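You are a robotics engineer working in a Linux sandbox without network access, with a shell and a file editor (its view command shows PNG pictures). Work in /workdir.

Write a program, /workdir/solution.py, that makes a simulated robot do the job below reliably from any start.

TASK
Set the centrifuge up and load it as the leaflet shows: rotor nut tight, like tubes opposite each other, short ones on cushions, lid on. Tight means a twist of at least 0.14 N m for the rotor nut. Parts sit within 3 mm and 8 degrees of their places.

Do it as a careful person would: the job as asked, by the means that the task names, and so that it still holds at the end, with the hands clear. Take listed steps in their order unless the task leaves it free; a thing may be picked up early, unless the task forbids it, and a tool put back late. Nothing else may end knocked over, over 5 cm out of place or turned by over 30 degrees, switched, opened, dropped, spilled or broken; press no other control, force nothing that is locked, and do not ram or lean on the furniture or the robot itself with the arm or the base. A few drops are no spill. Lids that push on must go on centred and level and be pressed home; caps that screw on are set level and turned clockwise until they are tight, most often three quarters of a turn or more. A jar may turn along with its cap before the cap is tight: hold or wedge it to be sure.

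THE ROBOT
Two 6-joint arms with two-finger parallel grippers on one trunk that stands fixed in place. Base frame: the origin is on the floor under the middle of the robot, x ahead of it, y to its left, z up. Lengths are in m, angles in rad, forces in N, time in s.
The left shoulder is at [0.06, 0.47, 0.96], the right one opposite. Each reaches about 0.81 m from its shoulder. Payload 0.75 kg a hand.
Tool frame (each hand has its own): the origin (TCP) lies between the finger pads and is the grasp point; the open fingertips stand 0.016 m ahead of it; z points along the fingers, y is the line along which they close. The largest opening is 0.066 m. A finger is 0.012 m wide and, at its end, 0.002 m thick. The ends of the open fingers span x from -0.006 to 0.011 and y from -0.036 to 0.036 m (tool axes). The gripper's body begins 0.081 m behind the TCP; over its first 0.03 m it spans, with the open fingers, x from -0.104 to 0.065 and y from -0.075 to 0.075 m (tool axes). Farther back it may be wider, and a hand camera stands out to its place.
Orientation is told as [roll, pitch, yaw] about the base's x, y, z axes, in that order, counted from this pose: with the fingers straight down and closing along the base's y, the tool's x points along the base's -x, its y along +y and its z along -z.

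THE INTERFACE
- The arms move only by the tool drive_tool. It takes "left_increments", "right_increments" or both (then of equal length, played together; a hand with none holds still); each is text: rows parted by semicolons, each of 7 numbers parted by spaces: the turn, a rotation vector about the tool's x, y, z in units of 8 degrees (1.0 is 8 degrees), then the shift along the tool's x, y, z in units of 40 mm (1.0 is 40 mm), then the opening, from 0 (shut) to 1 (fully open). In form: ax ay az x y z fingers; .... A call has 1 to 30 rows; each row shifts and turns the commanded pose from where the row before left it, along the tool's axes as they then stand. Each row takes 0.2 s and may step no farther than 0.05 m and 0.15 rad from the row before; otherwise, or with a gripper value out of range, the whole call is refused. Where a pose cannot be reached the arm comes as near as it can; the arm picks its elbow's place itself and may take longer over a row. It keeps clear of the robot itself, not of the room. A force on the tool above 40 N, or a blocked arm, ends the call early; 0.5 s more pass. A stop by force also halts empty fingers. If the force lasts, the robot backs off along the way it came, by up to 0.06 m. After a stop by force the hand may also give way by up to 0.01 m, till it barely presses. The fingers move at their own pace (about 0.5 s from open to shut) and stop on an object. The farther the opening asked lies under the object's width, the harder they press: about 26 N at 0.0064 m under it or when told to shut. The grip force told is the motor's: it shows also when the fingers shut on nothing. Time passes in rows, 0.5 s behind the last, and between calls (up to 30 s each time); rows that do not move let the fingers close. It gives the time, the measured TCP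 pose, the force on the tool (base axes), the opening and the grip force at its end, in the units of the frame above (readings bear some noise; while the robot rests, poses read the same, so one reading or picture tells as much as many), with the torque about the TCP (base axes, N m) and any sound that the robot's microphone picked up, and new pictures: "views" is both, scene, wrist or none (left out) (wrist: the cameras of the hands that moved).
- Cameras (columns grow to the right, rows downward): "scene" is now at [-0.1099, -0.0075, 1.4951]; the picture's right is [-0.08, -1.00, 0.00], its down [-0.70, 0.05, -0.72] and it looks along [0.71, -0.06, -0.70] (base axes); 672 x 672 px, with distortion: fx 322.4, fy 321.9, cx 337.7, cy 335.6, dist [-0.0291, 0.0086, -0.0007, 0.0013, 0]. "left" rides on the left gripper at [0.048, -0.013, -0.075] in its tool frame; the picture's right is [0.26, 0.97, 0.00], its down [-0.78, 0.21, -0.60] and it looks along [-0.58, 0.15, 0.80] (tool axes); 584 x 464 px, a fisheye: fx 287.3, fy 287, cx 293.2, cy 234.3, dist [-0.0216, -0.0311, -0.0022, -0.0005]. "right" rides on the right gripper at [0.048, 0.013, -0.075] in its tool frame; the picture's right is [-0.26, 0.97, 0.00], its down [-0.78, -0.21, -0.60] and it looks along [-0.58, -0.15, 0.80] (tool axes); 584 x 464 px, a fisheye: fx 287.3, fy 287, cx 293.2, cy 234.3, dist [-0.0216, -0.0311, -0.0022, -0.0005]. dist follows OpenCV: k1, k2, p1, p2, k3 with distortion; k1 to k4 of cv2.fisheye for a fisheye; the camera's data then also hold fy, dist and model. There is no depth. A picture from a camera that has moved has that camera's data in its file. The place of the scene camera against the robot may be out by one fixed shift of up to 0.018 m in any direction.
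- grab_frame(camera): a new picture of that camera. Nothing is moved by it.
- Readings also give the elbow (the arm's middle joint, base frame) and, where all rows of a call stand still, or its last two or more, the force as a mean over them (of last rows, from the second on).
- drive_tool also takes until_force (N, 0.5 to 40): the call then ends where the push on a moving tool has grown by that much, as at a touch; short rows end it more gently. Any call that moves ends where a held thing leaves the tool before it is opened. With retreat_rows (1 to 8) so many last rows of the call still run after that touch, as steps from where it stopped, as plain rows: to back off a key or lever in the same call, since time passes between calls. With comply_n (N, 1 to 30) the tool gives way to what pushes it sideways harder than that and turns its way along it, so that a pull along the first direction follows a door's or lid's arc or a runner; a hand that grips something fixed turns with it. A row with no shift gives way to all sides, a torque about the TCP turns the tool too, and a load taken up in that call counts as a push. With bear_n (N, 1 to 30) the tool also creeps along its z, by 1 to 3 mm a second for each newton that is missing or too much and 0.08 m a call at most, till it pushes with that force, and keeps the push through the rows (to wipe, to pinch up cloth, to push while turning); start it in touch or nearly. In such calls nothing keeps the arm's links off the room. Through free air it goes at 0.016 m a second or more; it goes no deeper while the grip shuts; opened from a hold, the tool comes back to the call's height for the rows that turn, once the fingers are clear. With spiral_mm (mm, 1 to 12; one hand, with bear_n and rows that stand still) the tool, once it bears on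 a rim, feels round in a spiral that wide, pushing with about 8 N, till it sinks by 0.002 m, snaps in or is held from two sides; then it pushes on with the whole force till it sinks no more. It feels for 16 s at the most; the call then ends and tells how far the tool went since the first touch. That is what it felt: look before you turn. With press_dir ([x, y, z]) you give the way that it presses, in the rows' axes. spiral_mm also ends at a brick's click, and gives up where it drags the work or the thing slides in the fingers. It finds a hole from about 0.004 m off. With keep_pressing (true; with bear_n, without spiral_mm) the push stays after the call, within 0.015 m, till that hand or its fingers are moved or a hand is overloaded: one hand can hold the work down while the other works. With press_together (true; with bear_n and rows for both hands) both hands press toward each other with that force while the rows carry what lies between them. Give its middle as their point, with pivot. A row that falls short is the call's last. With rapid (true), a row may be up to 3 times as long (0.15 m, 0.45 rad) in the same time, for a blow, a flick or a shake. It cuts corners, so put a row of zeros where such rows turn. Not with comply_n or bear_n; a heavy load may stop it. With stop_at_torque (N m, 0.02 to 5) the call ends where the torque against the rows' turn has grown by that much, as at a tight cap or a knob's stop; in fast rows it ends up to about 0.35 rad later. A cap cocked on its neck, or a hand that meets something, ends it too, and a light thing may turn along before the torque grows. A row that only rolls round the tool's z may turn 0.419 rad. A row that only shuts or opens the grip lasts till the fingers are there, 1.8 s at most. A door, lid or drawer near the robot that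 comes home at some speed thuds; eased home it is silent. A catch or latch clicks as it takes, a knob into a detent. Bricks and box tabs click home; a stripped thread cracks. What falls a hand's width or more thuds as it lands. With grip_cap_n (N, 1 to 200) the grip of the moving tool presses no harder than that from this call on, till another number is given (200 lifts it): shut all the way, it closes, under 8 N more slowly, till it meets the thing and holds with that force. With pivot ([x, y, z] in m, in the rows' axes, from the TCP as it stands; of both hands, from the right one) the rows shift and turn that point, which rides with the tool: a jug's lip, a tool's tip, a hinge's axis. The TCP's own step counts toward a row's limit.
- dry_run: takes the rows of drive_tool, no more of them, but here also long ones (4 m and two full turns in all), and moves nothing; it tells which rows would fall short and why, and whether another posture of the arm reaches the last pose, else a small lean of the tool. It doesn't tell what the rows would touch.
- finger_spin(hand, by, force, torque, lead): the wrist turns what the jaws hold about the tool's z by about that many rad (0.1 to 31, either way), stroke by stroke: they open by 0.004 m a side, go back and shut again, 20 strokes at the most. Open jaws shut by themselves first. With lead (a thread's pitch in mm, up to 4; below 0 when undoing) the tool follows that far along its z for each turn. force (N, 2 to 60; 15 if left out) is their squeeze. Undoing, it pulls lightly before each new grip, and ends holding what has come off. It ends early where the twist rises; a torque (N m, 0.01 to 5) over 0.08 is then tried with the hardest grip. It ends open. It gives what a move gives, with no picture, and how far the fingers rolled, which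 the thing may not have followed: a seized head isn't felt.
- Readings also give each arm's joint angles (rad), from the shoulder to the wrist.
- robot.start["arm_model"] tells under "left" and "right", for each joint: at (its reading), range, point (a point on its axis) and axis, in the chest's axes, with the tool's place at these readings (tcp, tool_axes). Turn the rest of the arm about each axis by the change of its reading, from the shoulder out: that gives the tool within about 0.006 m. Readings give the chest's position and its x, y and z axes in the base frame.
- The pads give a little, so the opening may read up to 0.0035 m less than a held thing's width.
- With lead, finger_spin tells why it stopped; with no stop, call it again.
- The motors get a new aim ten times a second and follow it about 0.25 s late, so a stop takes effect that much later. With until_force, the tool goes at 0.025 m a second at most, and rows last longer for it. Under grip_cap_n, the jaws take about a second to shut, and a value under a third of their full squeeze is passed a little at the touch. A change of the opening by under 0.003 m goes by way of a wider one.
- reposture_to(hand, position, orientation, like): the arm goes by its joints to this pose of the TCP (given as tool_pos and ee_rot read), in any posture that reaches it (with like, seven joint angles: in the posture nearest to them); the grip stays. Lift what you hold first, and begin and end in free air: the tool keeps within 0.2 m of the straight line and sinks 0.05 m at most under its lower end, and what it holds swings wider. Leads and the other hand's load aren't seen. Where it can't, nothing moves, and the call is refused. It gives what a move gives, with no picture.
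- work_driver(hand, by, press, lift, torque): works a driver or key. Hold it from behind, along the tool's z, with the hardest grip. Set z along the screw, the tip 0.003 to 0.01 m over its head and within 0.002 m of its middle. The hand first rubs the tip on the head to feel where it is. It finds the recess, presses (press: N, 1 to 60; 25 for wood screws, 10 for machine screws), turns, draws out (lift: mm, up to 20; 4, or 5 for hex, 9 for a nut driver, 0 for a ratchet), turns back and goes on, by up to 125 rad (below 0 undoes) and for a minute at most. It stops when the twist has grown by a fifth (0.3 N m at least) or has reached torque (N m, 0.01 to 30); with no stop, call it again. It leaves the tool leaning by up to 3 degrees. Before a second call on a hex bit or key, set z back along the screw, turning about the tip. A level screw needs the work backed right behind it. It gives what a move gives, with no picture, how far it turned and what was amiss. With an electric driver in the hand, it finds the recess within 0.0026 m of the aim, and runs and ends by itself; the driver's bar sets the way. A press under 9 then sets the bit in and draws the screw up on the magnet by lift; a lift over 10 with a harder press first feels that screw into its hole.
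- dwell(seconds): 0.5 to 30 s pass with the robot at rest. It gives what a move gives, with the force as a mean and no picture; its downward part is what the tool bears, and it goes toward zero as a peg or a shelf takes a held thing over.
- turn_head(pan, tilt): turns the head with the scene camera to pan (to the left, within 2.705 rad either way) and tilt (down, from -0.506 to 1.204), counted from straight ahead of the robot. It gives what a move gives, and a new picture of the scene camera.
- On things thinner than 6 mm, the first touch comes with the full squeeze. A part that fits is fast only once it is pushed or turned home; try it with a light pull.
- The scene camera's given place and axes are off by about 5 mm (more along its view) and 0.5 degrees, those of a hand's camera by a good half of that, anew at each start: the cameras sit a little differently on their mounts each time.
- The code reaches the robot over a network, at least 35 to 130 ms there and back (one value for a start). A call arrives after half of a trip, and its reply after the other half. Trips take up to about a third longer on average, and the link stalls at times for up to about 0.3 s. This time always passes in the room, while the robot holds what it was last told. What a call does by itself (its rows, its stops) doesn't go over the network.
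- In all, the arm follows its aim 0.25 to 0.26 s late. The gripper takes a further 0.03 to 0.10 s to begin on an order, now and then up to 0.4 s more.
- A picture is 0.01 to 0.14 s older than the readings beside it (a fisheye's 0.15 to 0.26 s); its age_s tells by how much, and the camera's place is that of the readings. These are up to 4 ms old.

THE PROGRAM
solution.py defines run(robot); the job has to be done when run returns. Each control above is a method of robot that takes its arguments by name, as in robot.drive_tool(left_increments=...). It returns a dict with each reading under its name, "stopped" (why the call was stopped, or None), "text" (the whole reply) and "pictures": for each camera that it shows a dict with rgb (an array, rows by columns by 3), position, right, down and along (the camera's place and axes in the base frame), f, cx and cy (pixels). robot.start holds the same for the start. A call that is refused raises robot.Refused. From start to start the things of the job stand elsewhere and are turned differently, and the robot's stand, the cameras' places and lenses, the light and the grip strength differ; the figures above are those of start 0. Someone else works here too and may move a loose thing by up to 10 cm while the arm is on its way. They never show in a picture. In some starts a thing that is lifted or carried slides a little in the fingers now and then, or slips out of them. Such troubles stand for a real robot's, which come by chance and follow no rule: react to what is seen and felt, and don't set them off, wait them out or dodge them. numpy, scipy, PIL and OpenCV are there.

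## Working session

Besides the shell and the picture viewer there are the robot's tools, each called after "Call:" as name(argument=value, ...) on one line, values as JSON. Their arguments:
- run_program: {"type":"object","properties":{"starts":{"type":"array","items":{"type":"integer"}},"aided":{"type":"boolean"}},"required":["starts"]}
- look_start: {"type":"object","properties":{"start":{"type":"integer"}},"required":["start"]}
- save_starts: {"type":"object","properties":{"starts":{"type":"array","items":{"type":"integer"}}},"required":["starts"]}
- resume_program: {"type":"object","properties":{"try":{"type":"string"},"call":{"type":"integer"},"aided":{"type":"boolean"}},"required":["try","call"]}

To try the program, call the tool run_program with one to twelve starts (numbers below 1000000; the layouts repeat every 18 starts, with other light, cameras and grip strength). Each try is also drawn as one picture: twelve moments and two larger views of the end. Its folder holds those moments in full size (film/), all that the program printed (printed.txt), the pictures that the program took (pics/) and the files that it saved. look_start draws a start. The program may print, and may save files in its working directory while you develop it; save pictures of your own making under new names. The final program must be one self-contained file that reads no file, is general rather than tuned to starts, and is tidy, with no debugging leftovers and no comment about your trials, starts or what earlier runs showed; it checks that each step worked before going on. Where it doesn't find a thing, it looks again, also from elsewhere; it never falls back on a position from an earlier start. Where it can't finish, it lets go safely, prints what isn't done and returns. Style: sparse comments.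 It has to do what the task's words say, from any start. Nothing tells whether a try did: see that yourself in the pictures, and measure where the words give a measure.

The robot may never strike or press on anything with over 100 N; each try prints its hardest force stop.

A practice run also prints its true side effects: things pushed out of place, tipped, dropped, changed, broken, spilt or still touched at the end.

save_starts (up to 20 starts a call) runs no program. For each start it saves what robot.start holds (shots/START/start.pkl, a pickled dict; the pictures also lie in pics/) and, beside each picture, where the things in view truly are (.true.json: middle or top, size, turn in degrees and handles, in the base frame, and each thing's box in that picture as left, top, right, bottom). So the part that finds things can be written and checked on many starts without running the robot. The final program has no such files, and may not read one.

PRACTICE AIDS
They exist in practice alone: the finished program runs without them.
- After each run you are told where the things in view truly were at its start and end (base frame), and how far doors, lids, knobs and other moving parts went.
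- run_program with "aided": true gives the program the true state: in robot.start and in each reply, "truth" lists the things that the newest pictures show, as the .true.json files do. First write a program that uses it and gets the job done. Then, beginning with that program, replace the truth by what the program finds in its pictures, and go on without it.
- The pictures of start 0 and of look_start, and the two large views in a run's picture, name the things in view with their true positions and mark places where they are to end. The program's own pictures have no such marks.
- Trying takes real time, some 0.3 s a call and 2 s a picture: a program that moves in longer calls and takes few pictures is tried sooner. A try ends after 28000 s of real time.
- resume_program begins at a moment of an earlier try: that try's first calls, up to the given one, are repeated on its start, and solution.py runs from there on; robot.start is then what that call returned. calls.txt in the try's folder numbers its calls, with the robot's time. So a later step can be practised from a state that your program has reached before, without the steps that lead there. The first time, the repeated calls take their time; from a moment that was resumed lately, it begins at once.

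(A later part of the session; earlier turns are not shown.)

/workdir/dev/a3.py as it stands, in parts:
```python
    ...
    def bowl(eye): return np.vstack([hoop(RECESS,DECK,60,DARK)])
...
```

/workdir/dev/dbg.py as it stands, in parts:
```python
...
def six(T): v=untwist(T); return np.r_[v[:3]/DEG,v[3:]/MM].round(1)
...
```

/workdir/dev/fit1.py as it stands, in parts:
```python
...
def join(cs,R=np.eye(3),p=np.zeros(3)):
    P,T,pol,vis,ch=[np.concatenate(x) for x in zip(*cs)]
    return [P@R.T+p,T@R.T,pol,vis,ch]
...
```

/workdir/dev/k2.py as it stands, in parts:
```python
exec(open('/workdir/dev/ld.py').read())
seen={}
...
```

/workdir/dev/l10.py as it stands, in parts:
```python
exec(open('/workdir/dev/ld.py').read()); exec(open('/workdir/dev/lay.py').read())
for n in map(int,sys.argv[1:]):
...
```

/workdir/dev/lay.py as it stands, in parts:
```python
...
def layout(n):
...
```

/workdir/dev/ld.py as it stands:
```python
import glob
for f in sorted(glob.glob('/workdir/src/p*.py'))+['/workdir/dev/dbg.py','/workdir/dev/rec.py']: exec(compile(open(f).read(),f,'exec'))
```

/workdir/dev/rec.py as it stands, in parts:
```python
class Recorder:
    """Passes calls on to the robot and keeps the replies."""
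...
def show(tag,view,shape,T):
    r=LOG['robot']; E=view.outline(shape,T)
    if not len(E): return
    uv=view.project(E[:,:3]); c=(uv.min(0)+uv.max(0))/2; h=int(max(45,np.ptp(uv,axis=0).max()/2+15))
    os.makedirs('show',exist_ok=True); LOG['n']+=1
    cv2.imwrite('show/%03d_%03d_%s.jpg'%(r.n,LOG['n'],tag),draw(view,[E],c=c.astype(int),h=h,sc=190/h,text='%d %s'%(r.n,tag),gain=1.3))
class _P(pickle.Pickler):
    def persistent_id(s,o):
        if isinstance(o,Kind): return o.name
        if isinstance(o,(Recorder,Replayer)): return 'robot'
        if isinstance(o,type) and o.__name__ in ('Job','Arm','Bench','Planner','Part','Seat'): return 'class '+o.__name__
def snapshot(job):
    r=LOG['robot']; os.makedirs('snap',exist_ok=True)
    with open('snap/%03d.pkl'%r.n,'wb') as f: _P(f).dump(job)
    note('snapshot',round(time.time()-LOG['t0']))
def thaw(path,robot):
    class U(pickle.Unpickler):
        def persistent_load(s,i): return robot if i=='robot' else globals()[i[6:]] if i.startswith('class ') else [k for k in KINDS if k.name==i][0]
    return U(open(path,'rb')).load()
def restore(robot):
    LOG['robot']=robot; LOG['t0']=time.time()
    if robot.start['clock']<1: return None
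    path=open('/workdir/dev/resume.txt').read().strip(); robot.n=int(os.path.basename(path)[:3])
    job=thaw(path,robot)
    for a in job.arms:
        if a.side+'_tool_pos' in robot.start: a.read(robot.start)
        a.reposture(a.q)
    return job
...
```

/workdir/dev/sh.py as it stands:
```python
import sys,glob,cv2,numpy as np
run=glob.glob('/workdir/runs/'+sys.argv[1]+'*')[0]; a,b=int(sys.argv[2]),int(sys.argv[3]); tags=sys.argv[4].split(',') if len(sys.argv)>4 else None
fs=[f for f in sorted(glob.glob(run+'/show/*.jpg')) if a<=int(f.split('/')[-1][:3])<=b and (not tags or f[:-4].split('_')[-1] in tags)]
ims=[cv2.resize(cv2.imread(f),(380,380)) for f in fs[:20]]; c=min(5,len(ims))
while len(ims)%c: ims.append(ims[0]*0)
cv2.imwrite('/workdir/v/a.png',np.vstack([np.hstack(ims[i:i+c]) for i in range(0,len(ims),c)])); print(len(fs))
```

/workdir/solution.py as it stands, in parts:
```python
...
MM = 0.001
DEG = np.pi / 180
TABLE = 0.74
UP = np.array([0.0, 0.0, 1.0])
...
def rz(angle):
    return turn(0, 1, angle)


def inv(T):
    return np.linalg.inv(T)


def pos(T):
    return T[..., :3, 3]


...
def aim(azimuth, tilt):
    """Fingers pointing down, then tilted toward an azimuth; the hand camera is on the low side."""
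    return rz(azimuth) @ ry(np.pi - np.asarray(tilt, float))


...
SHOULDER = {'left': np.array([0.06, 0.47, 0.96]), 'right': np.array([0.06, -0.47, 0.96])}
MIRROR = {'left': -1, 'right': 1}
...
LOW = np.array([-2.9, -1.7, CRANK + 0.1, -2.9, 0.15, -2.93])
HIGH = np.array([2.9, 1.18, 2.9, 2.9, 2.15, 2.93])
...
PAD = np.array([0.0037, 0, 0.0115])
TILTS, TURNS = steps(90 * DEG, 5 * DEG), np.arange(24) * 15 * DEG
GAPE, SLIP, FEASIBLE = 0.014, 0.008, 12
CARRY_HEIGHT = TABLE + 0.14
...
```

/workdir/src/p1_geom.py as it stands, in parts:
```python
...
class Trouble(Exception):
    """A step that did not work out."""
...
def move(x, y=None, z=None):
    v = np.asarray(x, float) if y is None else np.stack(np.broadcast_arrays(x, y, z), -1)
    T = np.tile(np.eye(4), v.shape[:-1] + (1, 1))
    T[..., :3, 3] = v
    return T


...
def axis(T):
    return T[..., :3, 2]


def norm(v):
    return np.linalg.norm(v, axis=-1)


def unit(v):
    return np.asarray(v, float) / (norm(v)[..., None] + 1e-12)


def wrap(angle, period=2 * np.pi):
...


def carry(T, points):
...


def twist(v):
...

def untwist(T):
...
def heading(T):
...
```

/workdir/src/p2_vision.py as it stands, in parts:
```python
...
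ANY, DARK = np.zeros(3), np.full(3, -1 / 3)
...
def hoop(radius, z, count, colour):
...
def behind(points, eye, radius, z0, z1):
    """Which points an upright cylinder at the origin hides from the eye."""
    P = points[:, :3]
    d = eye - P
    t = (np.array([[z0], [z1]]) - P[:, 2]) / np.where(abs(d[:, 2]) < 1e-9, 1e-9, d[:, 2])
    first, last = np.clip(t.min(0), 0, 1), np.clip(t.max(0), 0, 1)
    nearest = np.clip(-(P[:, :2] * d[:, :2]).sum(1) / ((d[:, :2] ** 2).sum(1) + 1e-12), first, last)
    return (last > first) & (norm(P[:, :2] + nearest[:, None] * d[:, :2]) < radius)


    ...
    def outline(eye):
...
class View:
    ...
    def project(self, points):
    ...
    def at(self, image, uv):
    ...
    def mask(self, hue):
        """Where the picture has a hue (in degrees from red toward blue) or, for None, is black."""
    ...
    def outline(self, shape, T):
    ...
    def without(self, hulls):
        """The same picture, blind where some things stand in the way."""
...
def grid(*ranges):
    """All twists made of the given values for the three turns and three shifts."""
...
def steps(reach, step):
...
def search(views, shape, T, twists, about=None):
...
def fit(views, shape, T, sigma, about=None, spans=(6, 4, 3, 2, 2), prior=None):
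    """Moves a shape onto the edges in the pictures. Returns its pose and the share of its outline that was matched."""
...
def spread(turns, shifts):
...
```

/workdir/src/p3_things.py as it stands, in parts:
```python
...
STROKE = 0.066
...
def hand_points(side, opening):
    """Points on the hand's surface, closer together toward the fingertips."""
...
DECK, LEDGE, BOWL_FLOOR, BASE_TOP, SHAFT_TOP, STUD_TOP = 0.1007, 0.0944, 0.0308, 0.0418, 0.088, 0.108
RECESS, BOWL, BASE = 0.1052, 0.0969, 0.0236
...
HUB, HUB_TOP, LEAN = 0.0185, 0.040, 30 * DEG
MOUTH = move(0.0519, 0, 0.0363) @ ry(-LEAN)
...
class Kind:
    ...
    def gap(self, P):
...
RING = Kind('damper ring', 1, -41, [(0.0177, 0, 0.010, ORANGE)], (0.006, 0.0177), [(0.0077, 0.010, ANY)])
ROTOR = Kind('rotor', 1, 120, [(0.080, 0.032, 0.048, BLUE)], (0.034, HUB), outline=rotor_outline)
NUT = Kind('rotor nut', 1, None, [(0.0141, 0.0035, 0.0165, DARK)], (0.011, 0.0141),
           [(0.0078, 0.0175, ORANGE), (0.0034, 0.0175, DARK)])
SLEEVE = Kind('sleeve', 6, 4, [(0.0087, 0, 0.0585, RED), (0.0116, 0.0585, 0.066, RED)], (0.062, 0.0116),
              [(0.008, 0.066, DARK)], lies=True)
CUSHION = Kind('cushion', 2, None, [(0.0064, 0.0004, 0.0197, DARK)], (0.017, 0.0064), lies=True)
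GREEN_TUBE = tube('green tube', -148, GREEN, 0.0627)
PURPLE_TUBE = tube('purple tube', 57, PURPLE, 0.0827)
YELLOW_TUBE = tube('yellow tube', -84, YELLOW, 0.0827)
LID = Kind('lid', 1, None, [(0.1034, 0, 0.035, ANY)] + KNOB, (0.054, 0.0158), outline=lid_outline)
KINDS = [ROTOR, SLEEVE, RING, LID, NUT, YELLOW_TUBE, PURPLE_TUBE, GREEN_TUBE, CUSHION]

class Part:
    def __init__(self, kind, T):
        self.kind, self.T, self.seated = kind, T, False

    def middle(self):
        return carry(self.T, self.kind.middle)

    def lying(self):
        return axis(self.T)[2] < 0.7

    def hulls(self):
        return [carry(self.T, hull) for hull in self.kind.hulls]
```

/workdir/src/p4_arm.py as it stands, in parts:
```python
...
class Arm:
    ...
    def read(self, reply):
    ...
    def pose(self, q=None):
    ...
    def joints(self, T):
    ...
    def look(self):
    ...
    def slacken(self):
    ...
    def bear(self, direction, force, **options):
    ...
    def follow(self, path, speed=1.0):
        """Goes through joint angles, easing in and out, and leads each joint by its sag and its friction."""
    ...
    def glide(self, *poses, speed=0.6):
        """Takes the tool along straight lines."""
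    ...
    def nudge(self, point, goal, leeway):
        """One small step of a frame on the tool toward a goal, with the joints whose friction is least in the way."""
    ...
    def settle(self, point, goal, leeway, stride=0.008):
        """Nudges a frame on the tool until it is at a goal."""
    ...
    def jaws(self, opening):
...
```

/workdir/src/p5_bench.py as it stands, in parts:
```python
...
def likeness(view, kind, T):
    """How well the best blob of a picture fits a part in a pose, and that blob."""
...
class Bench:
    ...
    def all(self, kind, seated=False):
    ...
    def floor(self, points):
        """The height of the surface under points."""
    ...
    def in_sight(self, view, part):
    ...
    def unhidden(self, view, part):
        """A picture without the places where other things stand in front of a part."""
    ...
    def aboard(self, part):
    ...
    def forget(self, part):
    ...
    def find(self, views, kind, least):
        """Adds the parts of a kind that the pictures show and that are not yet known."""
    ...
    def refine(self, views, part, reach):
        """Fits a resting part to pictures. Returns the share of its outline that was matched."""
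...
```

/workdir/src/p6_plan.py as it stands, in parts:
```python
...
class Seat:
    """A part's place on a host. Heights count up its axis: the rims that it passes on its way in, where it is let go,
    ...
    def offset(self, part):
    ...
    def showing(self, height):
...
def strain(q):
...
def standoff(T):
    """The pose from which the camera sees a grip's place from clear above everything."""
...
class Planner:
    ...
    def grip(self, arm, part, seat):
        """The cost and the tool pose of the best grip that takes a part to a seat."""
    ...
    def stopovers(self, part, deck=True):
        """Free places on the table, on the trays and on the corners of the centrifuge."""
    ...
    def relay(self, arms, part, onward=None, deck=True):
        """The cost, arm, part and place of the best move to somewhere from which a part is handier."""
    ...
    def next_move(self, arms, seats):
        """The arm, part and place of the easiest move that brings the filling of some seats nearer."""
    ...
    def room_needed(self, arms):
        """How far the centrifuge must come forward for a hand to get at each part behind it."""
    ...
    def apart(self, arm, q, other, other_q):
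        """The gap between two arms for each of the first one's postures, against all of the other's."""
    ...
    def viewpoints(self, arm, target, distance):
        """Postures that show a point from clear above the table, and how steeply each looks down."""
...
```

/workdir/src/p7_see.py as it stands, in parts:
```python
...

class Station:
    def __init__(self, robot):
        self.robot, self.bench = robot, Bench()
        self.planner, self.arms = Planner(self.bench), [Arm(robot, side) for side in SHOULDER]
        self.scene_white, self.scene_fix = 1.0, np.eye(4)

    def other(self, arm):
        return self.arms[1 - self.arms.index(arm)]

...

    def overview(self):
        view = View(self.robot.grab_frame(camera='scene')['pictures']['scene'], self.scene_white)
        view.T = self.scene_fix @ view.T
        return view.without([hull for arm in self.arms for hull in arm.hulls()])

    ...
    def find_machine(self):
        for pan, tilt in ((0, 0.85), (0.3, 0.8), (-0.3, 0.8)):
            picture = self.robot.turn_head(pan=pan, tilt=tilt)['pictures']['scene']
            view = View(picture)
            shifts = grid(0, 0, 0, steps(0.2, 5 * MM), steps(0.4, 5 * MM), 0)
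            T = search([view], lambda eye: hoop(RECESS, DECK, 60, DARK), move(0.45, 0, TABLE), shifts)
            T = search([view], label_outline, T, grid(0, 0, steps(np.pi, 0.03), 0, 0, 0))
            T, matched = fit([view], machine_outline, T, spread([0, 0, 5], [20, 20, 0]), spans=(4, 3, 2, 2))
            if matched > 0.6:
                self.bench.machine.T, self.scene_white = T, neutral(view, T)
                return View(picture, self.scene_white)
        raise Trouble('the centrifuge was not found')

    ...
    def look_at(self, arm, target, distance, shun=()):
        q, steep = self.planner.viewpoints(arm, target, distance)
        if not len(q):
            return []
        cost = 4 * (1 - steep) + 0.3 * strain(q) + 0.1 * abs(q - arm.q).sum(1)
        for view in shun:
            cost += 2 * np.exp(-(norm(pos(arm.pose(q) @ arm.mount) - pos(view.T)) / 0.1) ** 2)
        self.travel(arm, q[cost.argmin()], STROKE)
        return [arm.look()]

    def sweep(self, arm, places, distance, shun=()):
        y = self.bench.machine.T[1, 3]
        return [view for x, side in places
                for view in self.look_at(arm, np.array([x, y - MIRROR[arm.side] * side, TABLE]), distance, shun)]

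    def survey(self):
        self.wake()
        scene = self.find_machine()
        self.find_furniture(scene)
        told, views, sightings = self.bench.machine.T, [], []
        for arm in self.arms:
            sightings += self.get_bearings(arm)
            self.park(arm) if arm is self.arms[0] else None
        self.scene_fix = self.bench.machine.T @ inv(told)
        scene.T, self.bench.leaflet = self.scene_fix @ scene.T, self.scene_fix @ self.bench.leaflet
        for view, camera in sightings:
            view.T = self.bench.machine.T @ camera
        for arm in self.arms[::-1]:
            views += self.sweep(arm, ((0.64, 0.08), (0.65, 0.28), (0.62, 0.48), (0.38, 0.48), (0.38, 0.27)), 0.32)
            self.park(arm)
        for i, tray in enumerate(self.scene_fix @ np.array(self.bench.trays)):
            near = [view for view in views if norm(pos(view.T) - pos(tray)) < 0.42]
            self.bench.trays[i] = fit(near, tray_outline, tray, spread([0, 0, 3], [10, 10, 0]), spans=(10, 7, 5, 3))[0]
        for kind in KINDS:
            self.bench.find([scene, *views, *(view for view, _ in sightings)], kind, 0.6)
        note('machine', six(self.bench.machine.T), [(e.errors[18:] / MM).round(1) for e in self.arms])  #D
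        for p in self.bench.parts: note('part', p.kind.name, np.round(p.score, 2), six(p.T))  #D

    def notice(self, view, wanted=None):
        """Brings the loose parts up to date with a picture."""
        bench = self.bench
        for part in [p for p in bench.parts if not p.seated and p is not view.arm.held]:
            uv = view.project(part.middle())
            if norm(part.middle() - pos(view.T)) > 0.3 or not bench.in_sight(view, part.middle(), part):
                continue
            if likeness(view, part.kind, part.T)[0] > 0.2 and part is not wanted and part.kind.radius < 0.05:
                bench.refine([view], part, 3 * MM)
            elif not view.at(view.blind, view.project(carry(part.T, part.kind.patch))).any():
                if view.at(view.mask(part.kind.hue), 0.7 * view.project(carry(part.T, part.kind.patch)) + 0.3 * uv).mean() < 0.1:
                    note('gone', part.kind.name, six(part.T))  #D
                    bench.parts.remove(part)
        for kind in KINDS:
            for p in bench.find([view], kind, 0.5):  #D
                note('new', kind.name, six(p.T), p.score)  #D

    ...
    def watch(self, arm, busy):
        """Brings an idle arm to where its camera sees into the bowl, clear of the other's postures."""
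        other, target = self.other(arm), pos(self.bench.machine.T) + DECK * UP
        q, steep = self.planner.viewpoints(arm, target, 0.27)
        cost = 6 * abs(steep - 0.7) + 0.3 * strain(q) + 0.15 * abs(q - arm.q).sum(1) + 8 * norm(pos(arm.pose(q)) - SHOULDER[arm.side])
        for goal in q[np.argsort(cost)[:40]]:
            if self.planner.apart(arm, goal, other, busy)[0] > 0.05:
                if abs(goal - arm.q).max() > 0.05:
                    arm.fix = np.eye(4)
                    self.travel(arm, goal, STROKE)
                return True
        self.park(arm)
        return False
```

```bash
cd /workdir; sed -i 's/first, last = np.clip(t.min(0), 0, 1), np.clip(t.max(0), 0, 1)/enter, leave = np.clip(t.min(0), 0, 1), np.clip(t.max(0), 0, 1)/; s/+ 1e-12), first, last)/+ 1e-12), enter, leave)/; s/return (last > first) \&/return (leave > enter) \&/' src/p2_vision.py
python3 - <<'EOF'
p='/workdir/src/p7_see.py'
s=open(p).read()
a=s.index('class Station:'); b=s.index('    def overview(self)')
s=s[:a]+'''def spot_machine(view, near, reach):
    """The centrifuge's pose by its recess and its label, searched for round a point."""
    shifts = grid(0, 0, 0, *(steps(r, 5 * MM if r > 0.15 else 4 * MM) for r in reach), 0)
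    T = search([view], lambda eye: hoop(RECESS, DECK, 60, DARK), move(near), shifts)
    return search([view], label_outline, T, grid(0, 0, steps(np.pi, 0.03), 0, 0, 0))


class Station:
    def __init__(self, robot):
        self.robot, self.bench = robot, Bench()
        self.planner, self.arms = Planner(self.bench), [Arm(robot, side) for side in SHOULDER]
        self.arms[0].twin, self.arms[1].twin = self.arms[::-1]
        self.scene_white, self.scene_fix, self.watcher = 1.0, np.eye(4), None

    def home(self, arm):
        return arm.joints(move(SHOULDER[arm.side] + [0.22, 0, 0.09]) @ aim(0, 0))

    def nearest(self, point):
        return min(self.arms, key=lambda arm: norm(point - SHOULDER[arm.side]))

    def travel(self, arm, goal, opening=None):
        twin = arm.twin
        for _ in range(3):
            path = self.planner.way(arm, np.clip(goal, LOW, HIGH))
            if self.planner.apart(arm, path[::2], twin, twin.q).min() < 0.04:
                twin.follow(self.planner.way(twin, self.home(twin)))
                self.watcher = None
            if opening is not None:
                arm.grip = opening / STROKE
            if not arm.follow(path, 0.7 if arm.held else 1.1):
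                return
            self.lift(arm)
        raise Trouble('the %s arm was stopped on its way' % arm.side)

    def lift(self, arm, first_step=0.01 * UP):
        T = move(first_step) @ arm.pose()
        lowest = carry(T @ arm.hold, np.vstack(arm.held.kind.hulls))[:, 2].min() if arm.held else T[2, 3] - 0.03
        arm.glide(T, move(0, 0, max(0.005, CARRY_HEIGHT - lowest)) @ T)

    def park(self, arm):
        if abs(arm.q - self.home(arm)).max() > 0.1:
            self.travel(arm, self.home(arm))

'''+s[b:]
s=s.replace('''            shifts = grid(0, 0, 0, steps(0.2, 5 * MM), steps(0.4, 5 * MM), 0)
            T = search([view], lambda eye: hoop(RECESS, DECK, 60, DARK), move(0.45, 0, TABLE), shifts)
            T = search([view], label_outline, T, grid(0, 0, steps(np.pi, 0.03), 0, 0, 0))
''','''            T = spot_machine(view, [0.45, 0, TABLE], (0.2, 0.4))
''')
s=s.replace('''        self.travel(arm, q[cost.argmin()], STROKE)
        return [arm.look()]''','''        arm.fix = np.eye(4)
        self.travel(arm, q[cost.argmin()], None if arm.held else STROKE)
        return [arm.look()]''')
s=s.replace('''    def sweep(self, arm, places, distance, shun=()):
        y = self.bench.machine.T[1, 3]
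        return [view for x, side in places
                for view in self.look_at(arm, np.array([x, y - MIRROR[arm.side] * side, TABLE]), distance, shun)]
''','''    def sweep(self, arm, shun=()):
        y, places = self.bench.machine.T[1, 3], ((0.64, 0.08), (0.65, 0.28), (0.62, 0.48), (0.38, 0.48), (0.38, 0.27))
        return [view for x, side in places
                for view in self.look_at(arm, np.array([x, y - MIRROR[arm.side] * side, TABLE]), 0.32, shun)]
''')
s=s.replace('''            views += self.sweep(arm, ((0.64, 0.08), (0.65, 0.28), (0.62, 0.48), (0.38, 0.48), (0.38, 0.27)), 0.32)
''','''            views += self.sweep(arm)
''')
s=s.replace('''            self.park(arm) if arm is self.arms[0] else None
''','''            self.park(self.arms[0])
''')
a=s.index('    def notice(self')
s=s[:a]+'''    def hunt(self, kind):
        """Looks for missing parts, first round where one was last, then all over the table."""
        bench, views = self.bench, []

        def searches():
            for last in [p.middle() for p in bench.missed if p.kind is kind][-1:] * 3:
                yield self.look_at(self.nearest(last), np.array([*last[:2], bench.floor(last)]), 0.3, views)
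            for arm in self.arms * 2:
                yield self.sweep(arm, views) + self.look_at(arm, pos(bench.machine.T) + BOWL_FLOOR * UP, 0.3, views)
                self.park(arm)
                yield [self.overview()]

        search_on = searches()
        while sum(p.kind is kind for p in bench.parts) < kind.count:
            new = next(search_on, None)
            if new is None:
                raise Trouble('the %s was not found' % kind.name)
            views += new
            for p in bench.find(views, kind, 0.5):  #D
                note('hunted', kind.name, len(views), six(p.T), p.score)  #D

    def notice(self, view, wanted):
        """Brings the other loose parts up to date with a picture."""
        bench = self.bench
        for part in [p for p in bench.parts if not p.seated and p is not wanted]:
            if norm(part.middle() - pos(view.T)) > 0.3 or not bench.in_sight(view, part):
                continue
            patch = view.project(carry(part.T, part.kind.patch))
            if likeness(view, part.kind, part.T)[0] > 0.2 and part.kind.radius < 0.05:
                bench.refine([view], part, 3 * MM)
            elif not view.at(view.blind, patch).any():
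                if view.at(view.mask(part.kind.hue), 0.7 * patch + 0.3 * patch.mean(0)).mean() < 0.1:
                    note('gone', part.kind.name, six(part.T))  #D
                    bench.forget(part)
        for kind in KINDS:
            if sum(p.kind is kind for p in bench.parts) < kind.count:
                for p in bench.find([view], kind, 0.5):  #D
                    note('new', kind.name, six(p.T), p.score)  #D

    def uncluttered(self, view):
        things = [p for p in self.bench.parts if p.kind not in (ROTOR, LID) and self.bench.aboard(p) or p.kind is ROTOR and not p.seated]
        return view.without([hull for p in things for hull in p.hulls()] + view.arm.twin.hulls())

    def anchor(self, view):
        """Corrects a hand's pose by where its camera sees the centrifuge."""
        arm, M, clear = view.arm, self.bench.machine.T, self.uncluttered(view)
        T, matched = fit([clear], self.bench.landmark, M, spread(0.7, 3), view.T, (9, 6, 4, 3, 2, 2))
        if matched < 0.7:
            turns = steps(0.045, 0.015)
            T = search([clear], self.bench.landmark, M, grid(turns, turns, turns[1::2], 0, 0, steps(0.008, 0.008)), view.T)
            T, matched = fit([clear], self.bench.landmark, T, spread(1, 4), view.T, prior=M)
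        note('  anchor', arm.side, round(matched, 2), len(clear.outline(self.bench.landmark, T)), six(inv(view.T) @ T @ inv(M) @ view.T))  #D
        show('anchor', clear, self.bench.landmark, T)  #D
        if matched < 0.55 or len(clear.outline(self.bench.landmark, T)) < 40:
            return False
        arm.fix, view.T = M @ inv(T) @ arm.fix, M @ inv(T) @ view.T
        if arm.held:
            arm.held.T = arm.pose() @ arm.hold
        return True

    def relocate(self, arm, near):
        """Finds the centrifuge anew once it has moved, and takes along what is in it."""
        bench, views = self.bench, []
        for reach in (0.03, 0.11, 0.11):
            views += self.look_at(arm, near + 0.08 * UP, 0.26 + reach / 2, views)
            for view in views[-1:]:
                view = view.without(arm.held.hulls() if arm.held else [])
                T, matched = fit([view], bench.landmark, spot_machine(view, near, (reach, reach)), spread([1, 1, 5], [10, 10, 3]), spans=(9, 6, 4, 3, 2, 2))
                note('relocate', round(matched, 2), six(inv(bench.machine.T) @ T))  #D
                if matched > 0.6:
                    shift = move(*pos(T)[:2], TABLE) @ rz(heading(T)) @ inv(bench.machine.T)
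                    for part in [p for p in bench.parts if bench.aboard(p) and p is not arm.held] + [bench.machine]:
                        part.T = shift @ part.T
                    return
        raise Trouble('the centrifuge was lost from sight')

    def watch(self, arm, busy):
        """Brings an idle arm to where its camera sees into the bowl, clear of the other's postures."""
        q, steep = self.planner.viewpoints(arm, pos(self.bench.machine.T) + DECK * UP, 0.27)
        cost = 6 * abs(steep - 0.7) + 0.3 * strain(q) + 0.15 * abs(q - arm.q).sum(1) + 8 * norm(pos(arm.pose(q)) - SHOULDER[arm.side])
        for goal in q[np.argsort(cost)[:40]]:
            if self.planner.apart(arm, goal, arm.twin, busy)[0] > 0.05:
                if abs(goal - arm.q).max() > 0.15 or self.watcher is not arm:
                    arm.fix = np.eye(4)
                    self.travel(arm, goal, STROKE)
                self.watcher = arm
                return
        self.watcher = None
        self.park(arm)

    def sight(self, arm):
        """Pictures of the bowl from a working hand and from the watching one, each set right by the centrifuge."""
        views = [view for view in (a.look() for a in (arm, arm.twin) if a in (arm, self.watcher)) if self.anchor(view)]
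        return [view if view.arm is arm else view.without(arm.hulls()) for view in views]
'''
open(p,'w').write(s)
EOF
cat > src/p8_job.py <<'EOF'


# ---------------------------------------------------------------- picking and placing

def gripped(kind, hold):
    """A part's pose in the hand once the pads have squared it between them."""
    point, direction = carry(hold, [0, 0, kind.grip_height]) * [1, 0, 1], unit(axis(hold) * [1, 0, 1])
    T = twist([*np.cross(axis(hold), direction), 0, 0, 0]) @ hold
    return move(point - carry(T, [0, 0, kind.grip_height])) @ T


class Handler(Station):
    def approach(self, arm, part, seat):
        """Brings the open hand over a part, and looks at it from there."""
        bench, kind = self.bench, part.kind
        arm.fix, self.watcher = np.eye(4), None if self.watcher is arm else self.watcher
        T = self.planner.grip(arm, part, seat)[1]
        for _ in range(3):
            self.travel(arm, arm.joints(standoff(T)), 2 * kind.grip_radius + GAPE)
            view, before = arm.look(), part.T
            self.notice(view, part)
            view = bench.unhidden(view, part)
            matched = bench.refine([view], part, 8 * MM)
            show('far', view, kind.outline, part.T)  #D
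            note('far', kind.name, arm.side, '%.2f' % matched, '%.2f' % likeness(view, kind, part.T)[0], len(view.outline(kind.outline, part.T)), six(part.T), ((pos(part.T) - pos(before)) / MM).round(1))  #D
            if matched < 0.35:
                part.T = before
                bench.forget(part)
                raise Trouble('the %s is not where it was' % kind.name)
            cost, T = self.planner.grip(arm, part, seat)
            note('  grip', round(cost, 1), six(inv(T) @ part.T), arm.joints(T).round(2))  #D
            if cost > HOPELESS:
                break
            if norm(untwist(inv(T) @ arm.pose())[:3]) < 0.6:
                return view, T
        raise Trouble('no grip was found on the %s' % kind.name)

    def pick(self, arm, part, seat):
        bench, kind = self.bench, part.kind
        far, T = self.approach(arm, part, seat)
        arm.glide(move(0, 0, 0.065) @ T, move(0, 0, 0.028) @ T)
        near, before = bench.unhidden(arm.look(), part), part.T
        bench.refine([far, near], part, 0)
        part.T, matched = fit([near], kind.outline, part.T, spread(0.5, [3, 3, 0.5]), move(part.middle()), (3, 2, 2))
        show('near', near, kind.outline, part.T)  #D
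        note('  near %.2f' % matched, len(near.outline(kind.outline, part.T)), ((pos(part.T) - pos(before)) / MM).round(1), six(part.T))  #D
        if matched < 0.3:
            bench.forget(part)
            raise Trouble('the %s is not where it was' % kind.name)
        T = move(carry(part.T, [0, 0, kind.grip_height]) - carry(before, [0, 0, kind.grip_height])) @ T
        arm.settle(move(PAD), T @ move(PAD), spread(1.5, [0.7, 1, 1]), 0.012)
        arm.jaws(0)
        note('  shut %.1f' % (arm.opening / MM), six(inv(arm.pose() @ move(PAD)) @ T @ move(PAD)))  #D
        if not -6.5 * MM < arm.opening - 2 * kind.grip_radius < 4 * MM:
            bench.forget(part)
            raise Trouble('the fingers missed the %s' % kind.name)
        arm.held, arm.hold = part, gripped(kind, inv(arm.pose()) @ part.T)
        self.lift(arm, 0.03 * UP if part.lying() else (0.06 if bench.aboard(part) else 0.03) * axis(part.T))

    def measure(self, arm, seat):
        """Finds the held part against its seat."""
        part, kind = arm.held, arm.held.kind
        views = [arm.look()] if isinstance(seat, Stopover) else self.sight(arm)
        if not views:
            return False
        if seat.host.kind is SLEEVE:
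            clear, host = [view.without(part.hulls()) for view in views], seat.host
            T, matched = fit(clear, collar_outline, host.T, spread(0, [0.7, 0.7, 0.3]), spans=(3, 2, 2))
            note('  host %.2f' % matched, six(inv(host.T) @ T))  #D
            host.T = T if matched > 0.6 else host.T
        part.T = arm.pose() @ arm.hold
        shape, about, sigma = seat.showing(seat.offset(part)[2]), arm.pose() @ move(PAD), spread([1.5, 4, 1.5], [2, 1, 2])
        T = search(views, shape, part.T, grid(0, 0, steps(0.3, 0.03), 0, 0, 0)) if kind is ROTOR else part.T
        T, matched = fit(views, shape, T, sigma, about, (8, 6, 4, 3, 2, 2))
        if matched < 0.75:
            slid = search(views, shape, T, grid(0, steps(0.35, 0.05), 0, steps(0.008, 0.002), 0, steps(0.01, 0.002)), about)
            slid, better = fit(views, shape, slid, sigma, about)
            note('  slid %.2f %.2f' % (matched, better), six(inv(about) @ slid @ inv(T) @ about))  #D
            if better > matched + 0.08:
                T, matched = slid, better
        for v in views: show('held', v, shape, T)  #D
        note('  held %.2f' % matched, [len(v.outline(shape, T)) for v in views], six(inv(about) @ T @ inv(part.T) @ about), 'to seat', six(inv(seat.pose()) @ T))  #D
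        part.T, arm.hold = T, inv(arm.pose()) @ T
        return True

    def lower(self, arm, seat, spin):
        """Feeds the held part down its seat's axis till it is in or meets something."""
        owed, waits, rest, leeway = 0.0, 0, arm.force[2], spread([0.6, 0.6, 1], [0.4, 0.4, 2])
        for _ in range(70):
            x, y, height = seat.offset(arm.held)
            note('   lower', six(inv(seat.pose() @ spin) @ arm.held.T), arm.force, round(owed / MM))  #D
            rest = arm.force[2] if owed < MM else rest
            if height < seat.release + MM or owed > (0.004 if arm.force[2] > rest + 5 else 0.025):
                return
            above = [height - rim for rim in seat.rims if height > rim]
            step = min(6 * MM, height - seat.release, *(d - 2 * MM if d > 3.5 * MM else 5 * MM for d in above))
            if above and min(above) < 3.5 * MM and np.hypot(x, y) > (0.5 + 0.1 * waits) * MM:
                step, waits = 0, waits + 1
            if arm.nudge(arm.hold, seat.pose() @ move(0.25 * x, 0.25 * y, height - step) @ spin, leeway):
                return
            owed = max(0, owed + 0.85 * step - height + seat.offset(arm.held)[2])

    def poise(self, arm, seat):
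        """Holds the part over its seat, measured. Returns its turn about the seat's axis."""
        for _ in range(3):
            cost, spin = self.planner.spin(arm, seat)
            if cost > HOPELESS:
                break
            ready, home = (seat.pose(height) @ spin @ inv(arm.hold) for height in (seat.rims[0] + 0.02, seat.release))
            above = move(0, 0, max(0.01, CARRY_HEIGHT - carry(ready @ arm.hold, np.vstack(seat.kind.hulls))[:, 2].min())) @ ready
            note('place', seat.kind.name, round(cost, 1), arm.joints(ready).round(2))  #D
            if not isinstance(seat, Stopover):
                self.watch(arm.twin, arm.joints(np.array([above, ready, home])))
            self.travel(arm, arm.joints(above))
            arm.glide(ready)
            if not self.measure(arm, seat):
                self.lift(arm)
                self.relocate(arm, pos(self.bench.machine.T))
            elif axis(arm.held.T) @ axis(seat.pose()) > np.cos(8 * DEG):
                return spin
            else:
                self.lift(arm)
        raise Trouble('the %s could not be held over its place' % seat.kind.name)

    def insert(self, arm, seat):
        spin, part = self.poise(arm, seat), arm.held
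        for attempt in range(6):
            arm.glide(seat.pose(seat.rims[0] + 0.008) @ spin @ inv(arm.hold))
            self.lower(arm, seat, spin)
            if attempt % 2 and seat.offset(part)[2] > seat.enough:
                arm.slacken()
                arm.bear(-axis(seat.pose()), 6, spiral_mm=3)
                self.lower(arm, seat, spin)
            self.measure(arm, seat)
            x, y, height = seat.offset(part)
            if height < seat.enough and (np.hypot(x, y) < 4.5 * MM or isinstance(seat, Stopover)):
                return spin
            note('blocked', attempt)  #D
            arm.glide(move(max(seat.rims[0] + 0.012 - height, 0.008) * axis(seat.pose())) @ arm.pose())
            self.measure(arm, seat)
        self.lift(arm)
        raise Trouble('the %s would not go in' % seat.kind.name)

    def place(self, arm, seat):
        part = arm.held
        spin = self.insert(arm, seat)
        arm.slacken()
        part.T, arm.held = seat.pose() @ spin, None
        arm.jaws(2 * seat.kind.grip_radius + seat.gape)
        self.lift(arm, 0.02 * axis(seat.pose()))
        if not isinstance(seat, Stopover):
            self.inspect(arm, seat, part)
            part.seated, seat.part = True, part

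    def inspect(self, arm, seat, part):
        """Makes sure that a part has stayed in its seat."""
        views, shape, kind = self.sight(arm), seat.showing(0), seat.kind
        if kind is CUSHION or not views:
            return
        T = search(views, shape, part.T, grid(0, 0, 0, 0, 0, np.arange(-0.004, seat.enough + 0.01, 0.002)))
        T, matched = fit(views, shape, T, spread(2, 2), move(part.middle()))
        x, y, z = carry(inv(part.T) @ T, [0, 0, kind.length]) - [0, 0, kind.length]
        for v in views: show('after', v, shape, T)  #D
        note('  after %.2f' % matched, [len(v.outline(shape, T)) for v in views], six(inv(seat.pose()) @ T), np.array([x, y, z]) / MM)  #D
        if matched < 0.3:
            self.bench.forget(part)
            raise Trouble('the %s is not in its place' % kind.name)
        part.T = move(carry(T, [0, 0, kind.length]) - carry(part.T, [0, 0, kind.length])) @ part.T
        if np.hypot(x, y) > 4.5 * MM or z > 3 * MM:
            part.T = T
            raise Trouble('the %s does not sit right' % kind.name)

    def recover(self):
        """Gets the hands up and empty after something has gone wrong."""
        for arm in self.arms:
            if arm.held and arm.opening < arm.held.kind.grip_radius:
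                self.bench.forget(arm.held)
                arm.held = None
            if not arm.held and arm.pose()[2, 3] < CARRY_HEIGHT:
                arm.jaws(arm.opening + GAPE)
                self.lift(arm)
        for arm in (a for a in self.arms if a.held):
            self.lift(arm)
            self.place(arm, min(self.planner.stopovers(arm.held, False), key=lambda place: self.planner.spin(arm, place)[0]))

    def bring(self, arm, part, seat):
        self.pick(arm, part, seat)
        self.place(arm, seat)
        snapshot(self)  #D

    def persist(self, step, done, tries):
        """Repeats a step till a goal is reached, setting things right after each mishap."""
        mishap = None
        for _ in range(tries):
            try:
                if mishap:
                    self.recover()
                mishap = None
                if done():
                    return
                step()
            except Trouble as trouble:
                print(trouble)
                note('TROUBLE', trouble)  #D
                mishap = trouble
        if mishap or not done():
            raise mishap or Trouble('too many tries')

    def fill(self, seats):
        def step():
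            empty = [seat for seat in seats if not seat.part]
            for kind in (k for k in KINDS if any(seat.kind is k for seat in empty)):
                self.hunt(kind)
            self.bring(*self.planner.next_move(self.arms, empty))

        self.persist(step, lambda: all(seat.part for seat in seats), 3 * len(seats) + 7)
        return [seat.part for seat in seats]
EOF
cat > src/p9_job.py <<'EOF'


# ---------------------------------------------------------------- the job

class Job(Handler):
    def slide(self, by):
        """Shifts the empty centrifuge along x with the shut fingers of both hands in its bowl."""
        bench, way, starts = self.bench, np.array([np.sign(by), 0, 0]), []
        spindle, reach = pos(bench.machine.T), abs(by) + 0.012
        turn, tilt, roll = np.array(list(itertools.product(TURNS, np.arange(5, 35, 5) * DEG, TURNS))).T
        for arm in self.arms:
            side, P = np.array([0, -MIRROR[arm.side], 0]), hand_points(arm.side, 0)
            T = move(spindle + (LEDGE - 0.024) * UP + 0.03 * way + 0.05 * side) @ aim(turn, tilt) @ rz(roll) @ move(-PAD)
            across = ((carry(T, P) - spindle) @ side).min(1)
            extra = (strain(arm.joints(move((reach + 0.035) * way) @ T)) + 20 * (axis(T) @ way - 0.2) ** 2 + tilt
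                     + 300 * np.maximum(0.03 - across, 0))
            cost = self.planner.cost(arm, [T], 0, extra=extra)
            T, free = T[cost.argmin()], np.arange(0, 0.06, MM)[:, None] * way
            touch = move(free[np.argmax(bench.gap(carry(move(free) @ T, P)).min(1) < 0)]) @ T
            note('slide', arm.side, round(cost.min(), 1), six(T), arm.joints(T).round(2))  #D
            arm.fix, self.watcher = np.eye(4), None
            self.travel(arm, arm.joints(move(0.09 * UP) @ T), 0)
            starts.append((arm, T, touch))
        for arm, T, touch in starts:
            arm.glide(T, touch)

        def gone():
            return np.mean([(pos(arm.pose()) - pos(touch)) @ way for arm, _, touch in starts])

        def push(arm, touch, ahead):
            above = arm.pose()[2, 3] - touch[2, 3]
            rise = np.clip(0.5 * MM * (arm.force[2] - 5), -above, 2 * MM)
            note('   push', round(gone() / MM), round(above / MM), arm.force)  #D
            return arm.nudge(move(PAD), move(ahead * way + (above + rise) * UP) @ touch @ move(PAD), spread(2, 2))

        for _ in range(50):
            ahead = min(gone() + 0.009, reach + 0.003)
            if gone() > reach or any(push(arm, touch, ahead) for arm, _, touch in starts):
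                break
        shift = gone() * way
        for arm, T, _ in starts:
            arm.glide(move(shift) @ T, move(shift + 0.09 * UP) @ T)
        self.relocate(self.nearest(spindle), spindle + shift - 0.01 * way)

    def make_room(self):
        """Draws the centrifuge forward off parts that are shut in behind it, and leaves it near its place."""
        machine, needs = self.bench.machine, self.planner.room_needed(self.arms)
        origin, need = pos(machine.T), max(needs.values(), default=0)
        if need:
            self.slide(-need)
        if need > 0.04:
            for part in needs:
                def shut_in():
                    return part in self.bench.parts and norm(part.middle() - there) < 0.02

                there = part.middle()
                self.persist(lambda: self.bring(*self.planner.relay(self.arms, part, deck=False)[1:]), lambda: not shut_in(), 4)
        self.persist(lambda: self.slide(origin[0] - 0.015 - machine.T[0, 3]), lambda: norm(pos(machine.T) - origin) < 0.044, 3)

    def align(self, arm, rotor):
        """Finds how the seated rotor is turned."""
        views = [self.uncluttered(view) for view in self.sight(arm)]
        T, matched = fit(views, ROTOR.outline, rotor.T, spread([0.3, 0.3, 5], 0.3))
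        note('align %.2f' % matched, six(inv(rotor.T) @ T))  #D
        if matched > 0.5:
            rotor.T = T

    def tighten(self, nut, rotor):
        """Runs the nut down the stud, stroke by stroke, till it takes well over the twist that is asked for."""
        spindle = pos(self.bench.machine.T)
        arm, grip_point = self.nearest(spindle), move(PAD)
        x, y, _ = spindle - SHOULDER[arm.side]
        width, level = 2 * NUT.grip_radius, rotor.T[2, 3] + HUB_TOP + 0.0125

        def pads(angle, rise=0.0):
            return move(*spindle[:2], level + rise) @ aim(np.arctan2(y, x) + angle, 25 * DEG)

        def swing(angles, speed):
            arm.follow(arm.joints(pads(angles) @ inv(grip_point)), speed)

        def resistance():
            return -(arm.torque @ axis(arm.pose())) / np.cos(25 * DEG)

        def state(tag):  #D
            T = inv(pads(0)) @ arm.pose() @ grip_point  #D
            note(tag, ((pos(arm.pose() @ grip_point) - pos(pads(0))) / MM).round(1), '%.1f' % (wrap(heading(arm.pose()) - heading(pads(0))) / DEG), arm.force, arm.torque, '%.2f' % resistance(), '%.1f' % (arm.opening / MM))  #D

        arc = np.arange(70, -71, -10) * DEG
        arc = arc[self.planner.cost(arm, [pads(arc) @ inv(grip_point)], width + GAPE, [nut]) < EASY - 2]
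        note('arc', arm.side, (arc / DEG).round())  #D
        self.watch(arm.twin, arm.joints(pads(arc) @ inv(grip_point)))
        self.travel(arm, arm.joints(pads(arc[len(arc) // 2], 0.06) @ inv(grip_point)), width + GAPE)
        arm.glide(pads(arc[len(arc) // 2], 0.03) @ inv(grip_point))
        self.sight(arm)
        arm.glide(pads(arc[0], 0.03) @ inv(grip_point))
        free = []
        for _ in range(60):
            arm.settle(grip_point, pads(arc[0]), spread(4, [1.5, 1.5, 1.5]), 0.012)
            arm.jaws(width - 0.0047)
            state('gripped')  #D
            if arm.opening < width - 0.004:
                raise Trouble('the fingers missed the rotor nut')
            swing(arc[1:], 1.5)
            state('turned')  #D
            free.append(resistance())
            drift = norm((pos(arm.pose() @ grip_point) - spindle)[:2])
            arm.jaws(width + GAPE)
            if free[-1] > np.median(free) + 0.12 or drift > 3.5 * MM or len(free) % 10 == 0:
                middle = len(arc) // 3
                swing(arc[:middle - 1 if middle else None:-1][1:], 2)
                arm.settle(grip_point, pads(arc[middle]), spread(4, 1))
                arm.jaws(0)
                for angle in arc[middle] - np.arange(1, 9) * 3 * DEG:
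                    swing(np.array([angle]), 1)
                    state('proof')  #D
                    if resistance() > min(np.median(free), 0.1) + 0.22:
                        arm.slacken()
                        arm.jaws(width + GAPE)
                        self.lift(arm, 0.025 * UP)
                        return arm
                arm.jaws(width + GAPE)
                swing(arc[middle + 2::-1], 2)
            else:
                swing(arc[-2::-1], 2.5)
        raise Trouble('the rotor nut did not get tight')

    def fasten(self, nut, rotor):
        arm = self.tighten(nut, rotor)
        views = self.sight(arm)
        home = rotor.T @ move(0, 0, HUB_TOP)
        T, matched = fit(views, NUT.outline, search(views, NUT.outline, home, grid(0, 0, 0, 0, 0, steps(0.01, MM))), spread(1, 1))
        for v in views: show('nut', v, NUT.outline, T)  #D
        note('nut %.2f' % matched, six(inv(home) @ T))  #D
        nut.T = home @ move(0, 0, pos(inv(home) @ T)[2])
        self.align(arm, rotor)
        snapshot(self)  #D

    def press(self, lid):
        """Presses the lid home by its knob."""
        knob = carry(lid.T, [0, 0, LID.length])
        arm = self.nearest(knob)
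        x, y, _ = knob - SHOULDER[arm.side]
        T = move(knob) @ aim(np.arctan2(y, x), 20 * DEG) @ move(-0.0037, 0, -0.016)
        self.travel(arm, arm.joints(move(0, 0, 0.04) @ T), 0)
        self.sight(arm)
        arm.glide(move(0, 0, 0.01) @ T)
        arm.settle(np.eye(4), move(0, 0, 0.002) @ T, spread(3, 1.5))
        arm.bear(-UP, 12)
        note('pressed', six(inv(T) @ arm.pose()), arm.force)  #D
        self.lift(arm, 0.03 * UP)
        return arm

    def work(self):
        bench, machine, hub = self.bench, self.bench.machine, BASE_TOP + RING.length
        self.task = 'finding the things'
        if not bench.parts:  #D
            self.survey()
            self.seats = {}  #D
            snapshot(self)  #D
        def memo(key, seats): return self.__dict__.setdefault('seats', {}).setdefault(key, seats)  #D
        if 'room' not in self.__dict__.setdefault('seats', {}):  #D
            self.make_room()
            self.seats['room'] = 1  #D
            snapshot(self)  #D
        self.task = 'the damper ring'
        self.fill(memo('ring', [Seat(RING, machine, move(0, 0, BASE_TOP), (STUD_TOP - BASE_TOP, SHAFT_TOP - BASE_TOP), 0.002, 0.02)]))
        self.task = 'the rotor'
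        rotor, = self.fill(memo('rotor', [Seat(ROTOR, machine, move(0, 0, hub) @ rz(30 * DEG), (STUD_TOP - hub, SHAFT_TOP - hub), 0.002, 0.025)]))
        if 'align' not in self.seats:  #D
            self.seats['align'] = 1  #D
            rotor.T = self.seats['rotor'][0].pose()
            self.align(self.watcher.twin if self.watcher else self.nearest(pos(machine.T)), rotor)
        self.task = 'the rotor nut'
        nut, = self.fill(memo('nut', [Seat(NUT, rotor, move(0, 0, HUB_TOP + 0.0072), (0.009,), -0.003, 0.003)]))
        self.persist(lambda: self.fasten(nut, rotor), lambda: pos(inv(rotor.T) @ nut.T)[2] < HUB_TOP + 0.003, 3)
        self.task = 'the sleeves'
        sleeves = self.fill(memo('sleeves', [Seat(SLEEVE, rotor, rz(k * 60 * DEG) @ MOUTH @ move(0, 0, -0.0585), (0.0585,), 0.008, 0.03, 0.0585)
                             for k in range(6)]))
        self.task = 'the cushions'
        self.fill(memo('cushions', [Seat(CUSHION, sleeve, move(0, 0, 0.002), (0.064,), 0.055, 0.059, 0.064) for sleeve in sleeves[::3]]))
        self.task = 'the tubes'
        self.fill(memo('tubes', [Seat(kind, sleeve, move(0, 0, 0.085 - kind.length), (kind.length - 0.019,), 0.008, kind.length - 0.044, kind.length - 0.019)
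                   for kind, sleeve in zip([GREEN_TUBE, YELLOW_TUBE, PURPLE_TUBE] * 2, sleeves)]))
        self.task = 'the lid'
        lid, = self.fill(memo('lid', [Seat(LID, machine, move(0, 0, LEDGE), (DECK - LEDGE,), -0.004, 0.0025)]))
        self.inspect(self.press(lid), self.seats['lid'][0], lid)

    def finish(self):
        self.persist(lambda: None, lambda: True, 1)
        for arm in self.arms:
            self.park(arm)


def run(robot):
    robot = Recorder(robot)  #D
    job = restore(robot) or Job(robot)  #D
    try:
        job.work()
        job.finish()
    except Trouble as trouble:
        print('Not done:', job.task, trouble)
        note('NOT DONE', job.task, trouble)  #D
    except Done: pass  #D
    except Exception:  #D
        import traceback; note(traceback.format_exc()); raise  #D
    finally:  #D
        finish(robot)  #D
EOF
python3 - <<'EOF'
p='/workdir/src/p3_things.py'
s=open(p).read()
s=s.replace('''class Part:''','''def collar_outline(eye):
    E = SLEEVE.outline(eye)
    return E[E[:, 2] > 0.06]


class Part:''')
open(p,'w').write(s)
p='/workdir/dev/rec.py'
s=open(p).read()
s=s.replace("('Job','Arm','Bench','Planner','Part','Seat')","('Job','Arm','Bench','Planner','Part','Seat','Stopover')")
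s=s.replace("""    path=open('/workdir/dev/resume.txt').read().strip(); robot.n=int(os.path.basename(path)[:3])
    job=thaw(path,robot)
""","""    path=open('/workdir/dev/resume.txt').read().strip(); robot.n=int(os.path.basename(path)[:-4])
    job=thaw(path,robot); job.arms[0].twin,job.arms[1].twin=job.arms[::-1]; job.__dict__.setdefault('watcher',None); job.bench.__dict__.setdefault('missed',[])
""")
s=s.replace("'snap/%03d.pkl'","'snap/%04d.pkl'").replace("'show/%03d_%03d_%s.jpg'","'show/%04d_%03d_%s.jpg'")
open(p,'w').write(s)
p='/workdir/dev/sh.py'
s=open(p).read()
s=s.replace("f.split('/')[-1][:3]","f.split('/')[-1].split('_')[0]")
open(p,'w').write(s)
EOF
./mk.sh
cat > dev/l11.py <<'EOF'
exec(open('/workdir/dev/ld.py').read()); exec(open('/workdir/dev/lay.py').read())
def note(*a): pass
for n in map(int,sys.argv[1:]):
    t0=time.time(); job=layout(n); b=job.bench; M=b.machine; pl=job.planner; arms=job.arms
    out=['L%d'%n+' missing '+str([(k.name,k.count-len(b.all(k))) for k in KINDS if len(b.all(k))!=k.count])]
    needs=pl.room_needed(arms); need=max(needs.values(),default=0); out.append('needs '+str([(p.kind.name[:4],v) for p,v in needs.items()]))
    M0=M.T; M.T=move(-need,0,0)@M0
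    if need>0.04:
        for p in needs:
            c,a,_,pl_=pl.relay(arms,p,deck=False); p.T=pl_.pose(); out.append('aside %s %.1f'%(p.kind.name[:4],c))
        M.T=move(-0.015,0,0)@M0
    def fill(seats):
        for _ in range(20):
            e=[s for s in seats if not s.part]
            for s in e:
                if len(b.all(s.kind))<sum(t.kind is s.kind and not t.part for t in e): s.part=Part(s.kind,s.pose()); s.part.seated=True; b.parts.append(s.part)
            e=[s for s in seats if not s.part]
            if not e: break
            try: a,p,s=pl.next_move(arms,e)
            except Trouble as t: out.append('FAIL '+str(t)); b.parts.remove(b.all(e[0].kind)[0]); continue
            c=pl.grip(a,p,s)[0]
            if c>4 or isinstance(s,Stopover): out.append('%s:%s%.1f%s'%(p.kind.name[:4],a.side[0],c,'>%s'%pos(s.pose()).round(2) if isinstance(s,Stopover) else ''))
            p.T=s.pose()
            if not isinstance(s,Stopover): p.seated=True; s.part=p
        return [s.part for s in seats]
    hub=BASE_TOP+0.01; machine=M
    fill([Seat(RING, machine, move(0, 0, BASE_TOP), (STUD_TOP - BASE_TOP, SHAFT_TOP - BASE_TOP), 0.002, 0.02)])
    rotor,=fill([Seat(ROTOR, machine, move(0, 0, hub) @ rz(30 * DEG), (STUD_TOP - hub, SHAFT_TOP - hub), 0.002, 0.025)])
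    fill([Seat(NUT, rotor, move(0, 0, HUB_TOP + 0.0072), (0.009,), -0.003, 0.003)])
    S=fill([Seat(SLEEVE, rotor, rz(k * 60 * DEG) @ MOUTH @ move(0, 0, -0.0585), (0.0585,), 0.008, 0.03, 0.0585) for k in range(6)])
    fill([Seat(CUSHION, sleeve, move(0, 0, 0.002), (0.064,), 0.055, 0.059, 0.064) for sleeve in S[::3]])
    fill([Seat(kind, sleeve, move(0, 0, 0.085 - kind.length), (kind.length - 0.019,), 0.008, kind.length - 0.044, kind.length - 0.019) for kind, sleeve in zip([GREEN_TUBE, YELLOW_TUBE, PURPLE_TUBE] * 2, S)])
    fill([Seat(LID, machine, move(0, 0, LEDGE), (DECK - LEDGE,), -0.004, 0.0025)])
    print(' '.join(out).replace("'",''),'%.0fs'%(time.time()-t0),flush=True)
EOF
export OMP_NUM_THREADS=1 OPENBLAS_NUM_THREADS=1; (python3 dev/l11.py 0 1 2 3 4 5 6 7 8 > /tmp/a.txt 2>&1 &  python3 dev/l11.py 9 10 11 12 13 14 15 16 17 > /tmp/b.txt 2>&1; wait); cat /tmp/a.txt /tmp/b.txt
```

```text
L0 missing [] needs [] damp:l5.0 44s
L1 missing [] needs [(slee, 0.038)] damp:l14.8>[0.43 0.54 0.74] damp:l0.0>[0.33 0.1  0.74] cush:l0.2>[ 0.31 -0.05  0.84] 94s
L2 missing [(rotor nut, 1)] needs [(slee, 0.055)] aside slee 3.2 54s
L3 missing [(green tube, 1)] needs [] slee:l1.0>[0.61 0.48 0.74] damp:l11.7>[0.39 0.54 0.74] damp:l5.4>[ 0.37 -0.04  0.84] slee:l5.4 cush:l0.1>[ 0.37 -0.04  0.84] 89s
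L4 missing [] needs [(slee, 0.038)] 46s
L5 missing [(rotor nut, 1)] needs [(slee, 0.038)] 52s
L6 missing [] needs [] 55s
L7 missing [(rotor nut, 1)] needs [(slee, 0.038)] 47s
L8 missing [(cushion, 1)] needs [] 45s
Traceback (most recent call last):
  File "/workdir/dev/l11.py", line 10, in <module>
    c,a,_,pl_=pl.relay(arms,p,deck=False); p.T=pl_.pose(); out.append('aside %s %.1f'%(p.kind.name[:4],c))
                                               ^^^^^^^^
AttributeError: 'NoneType' object has no attribute 'pose'
```

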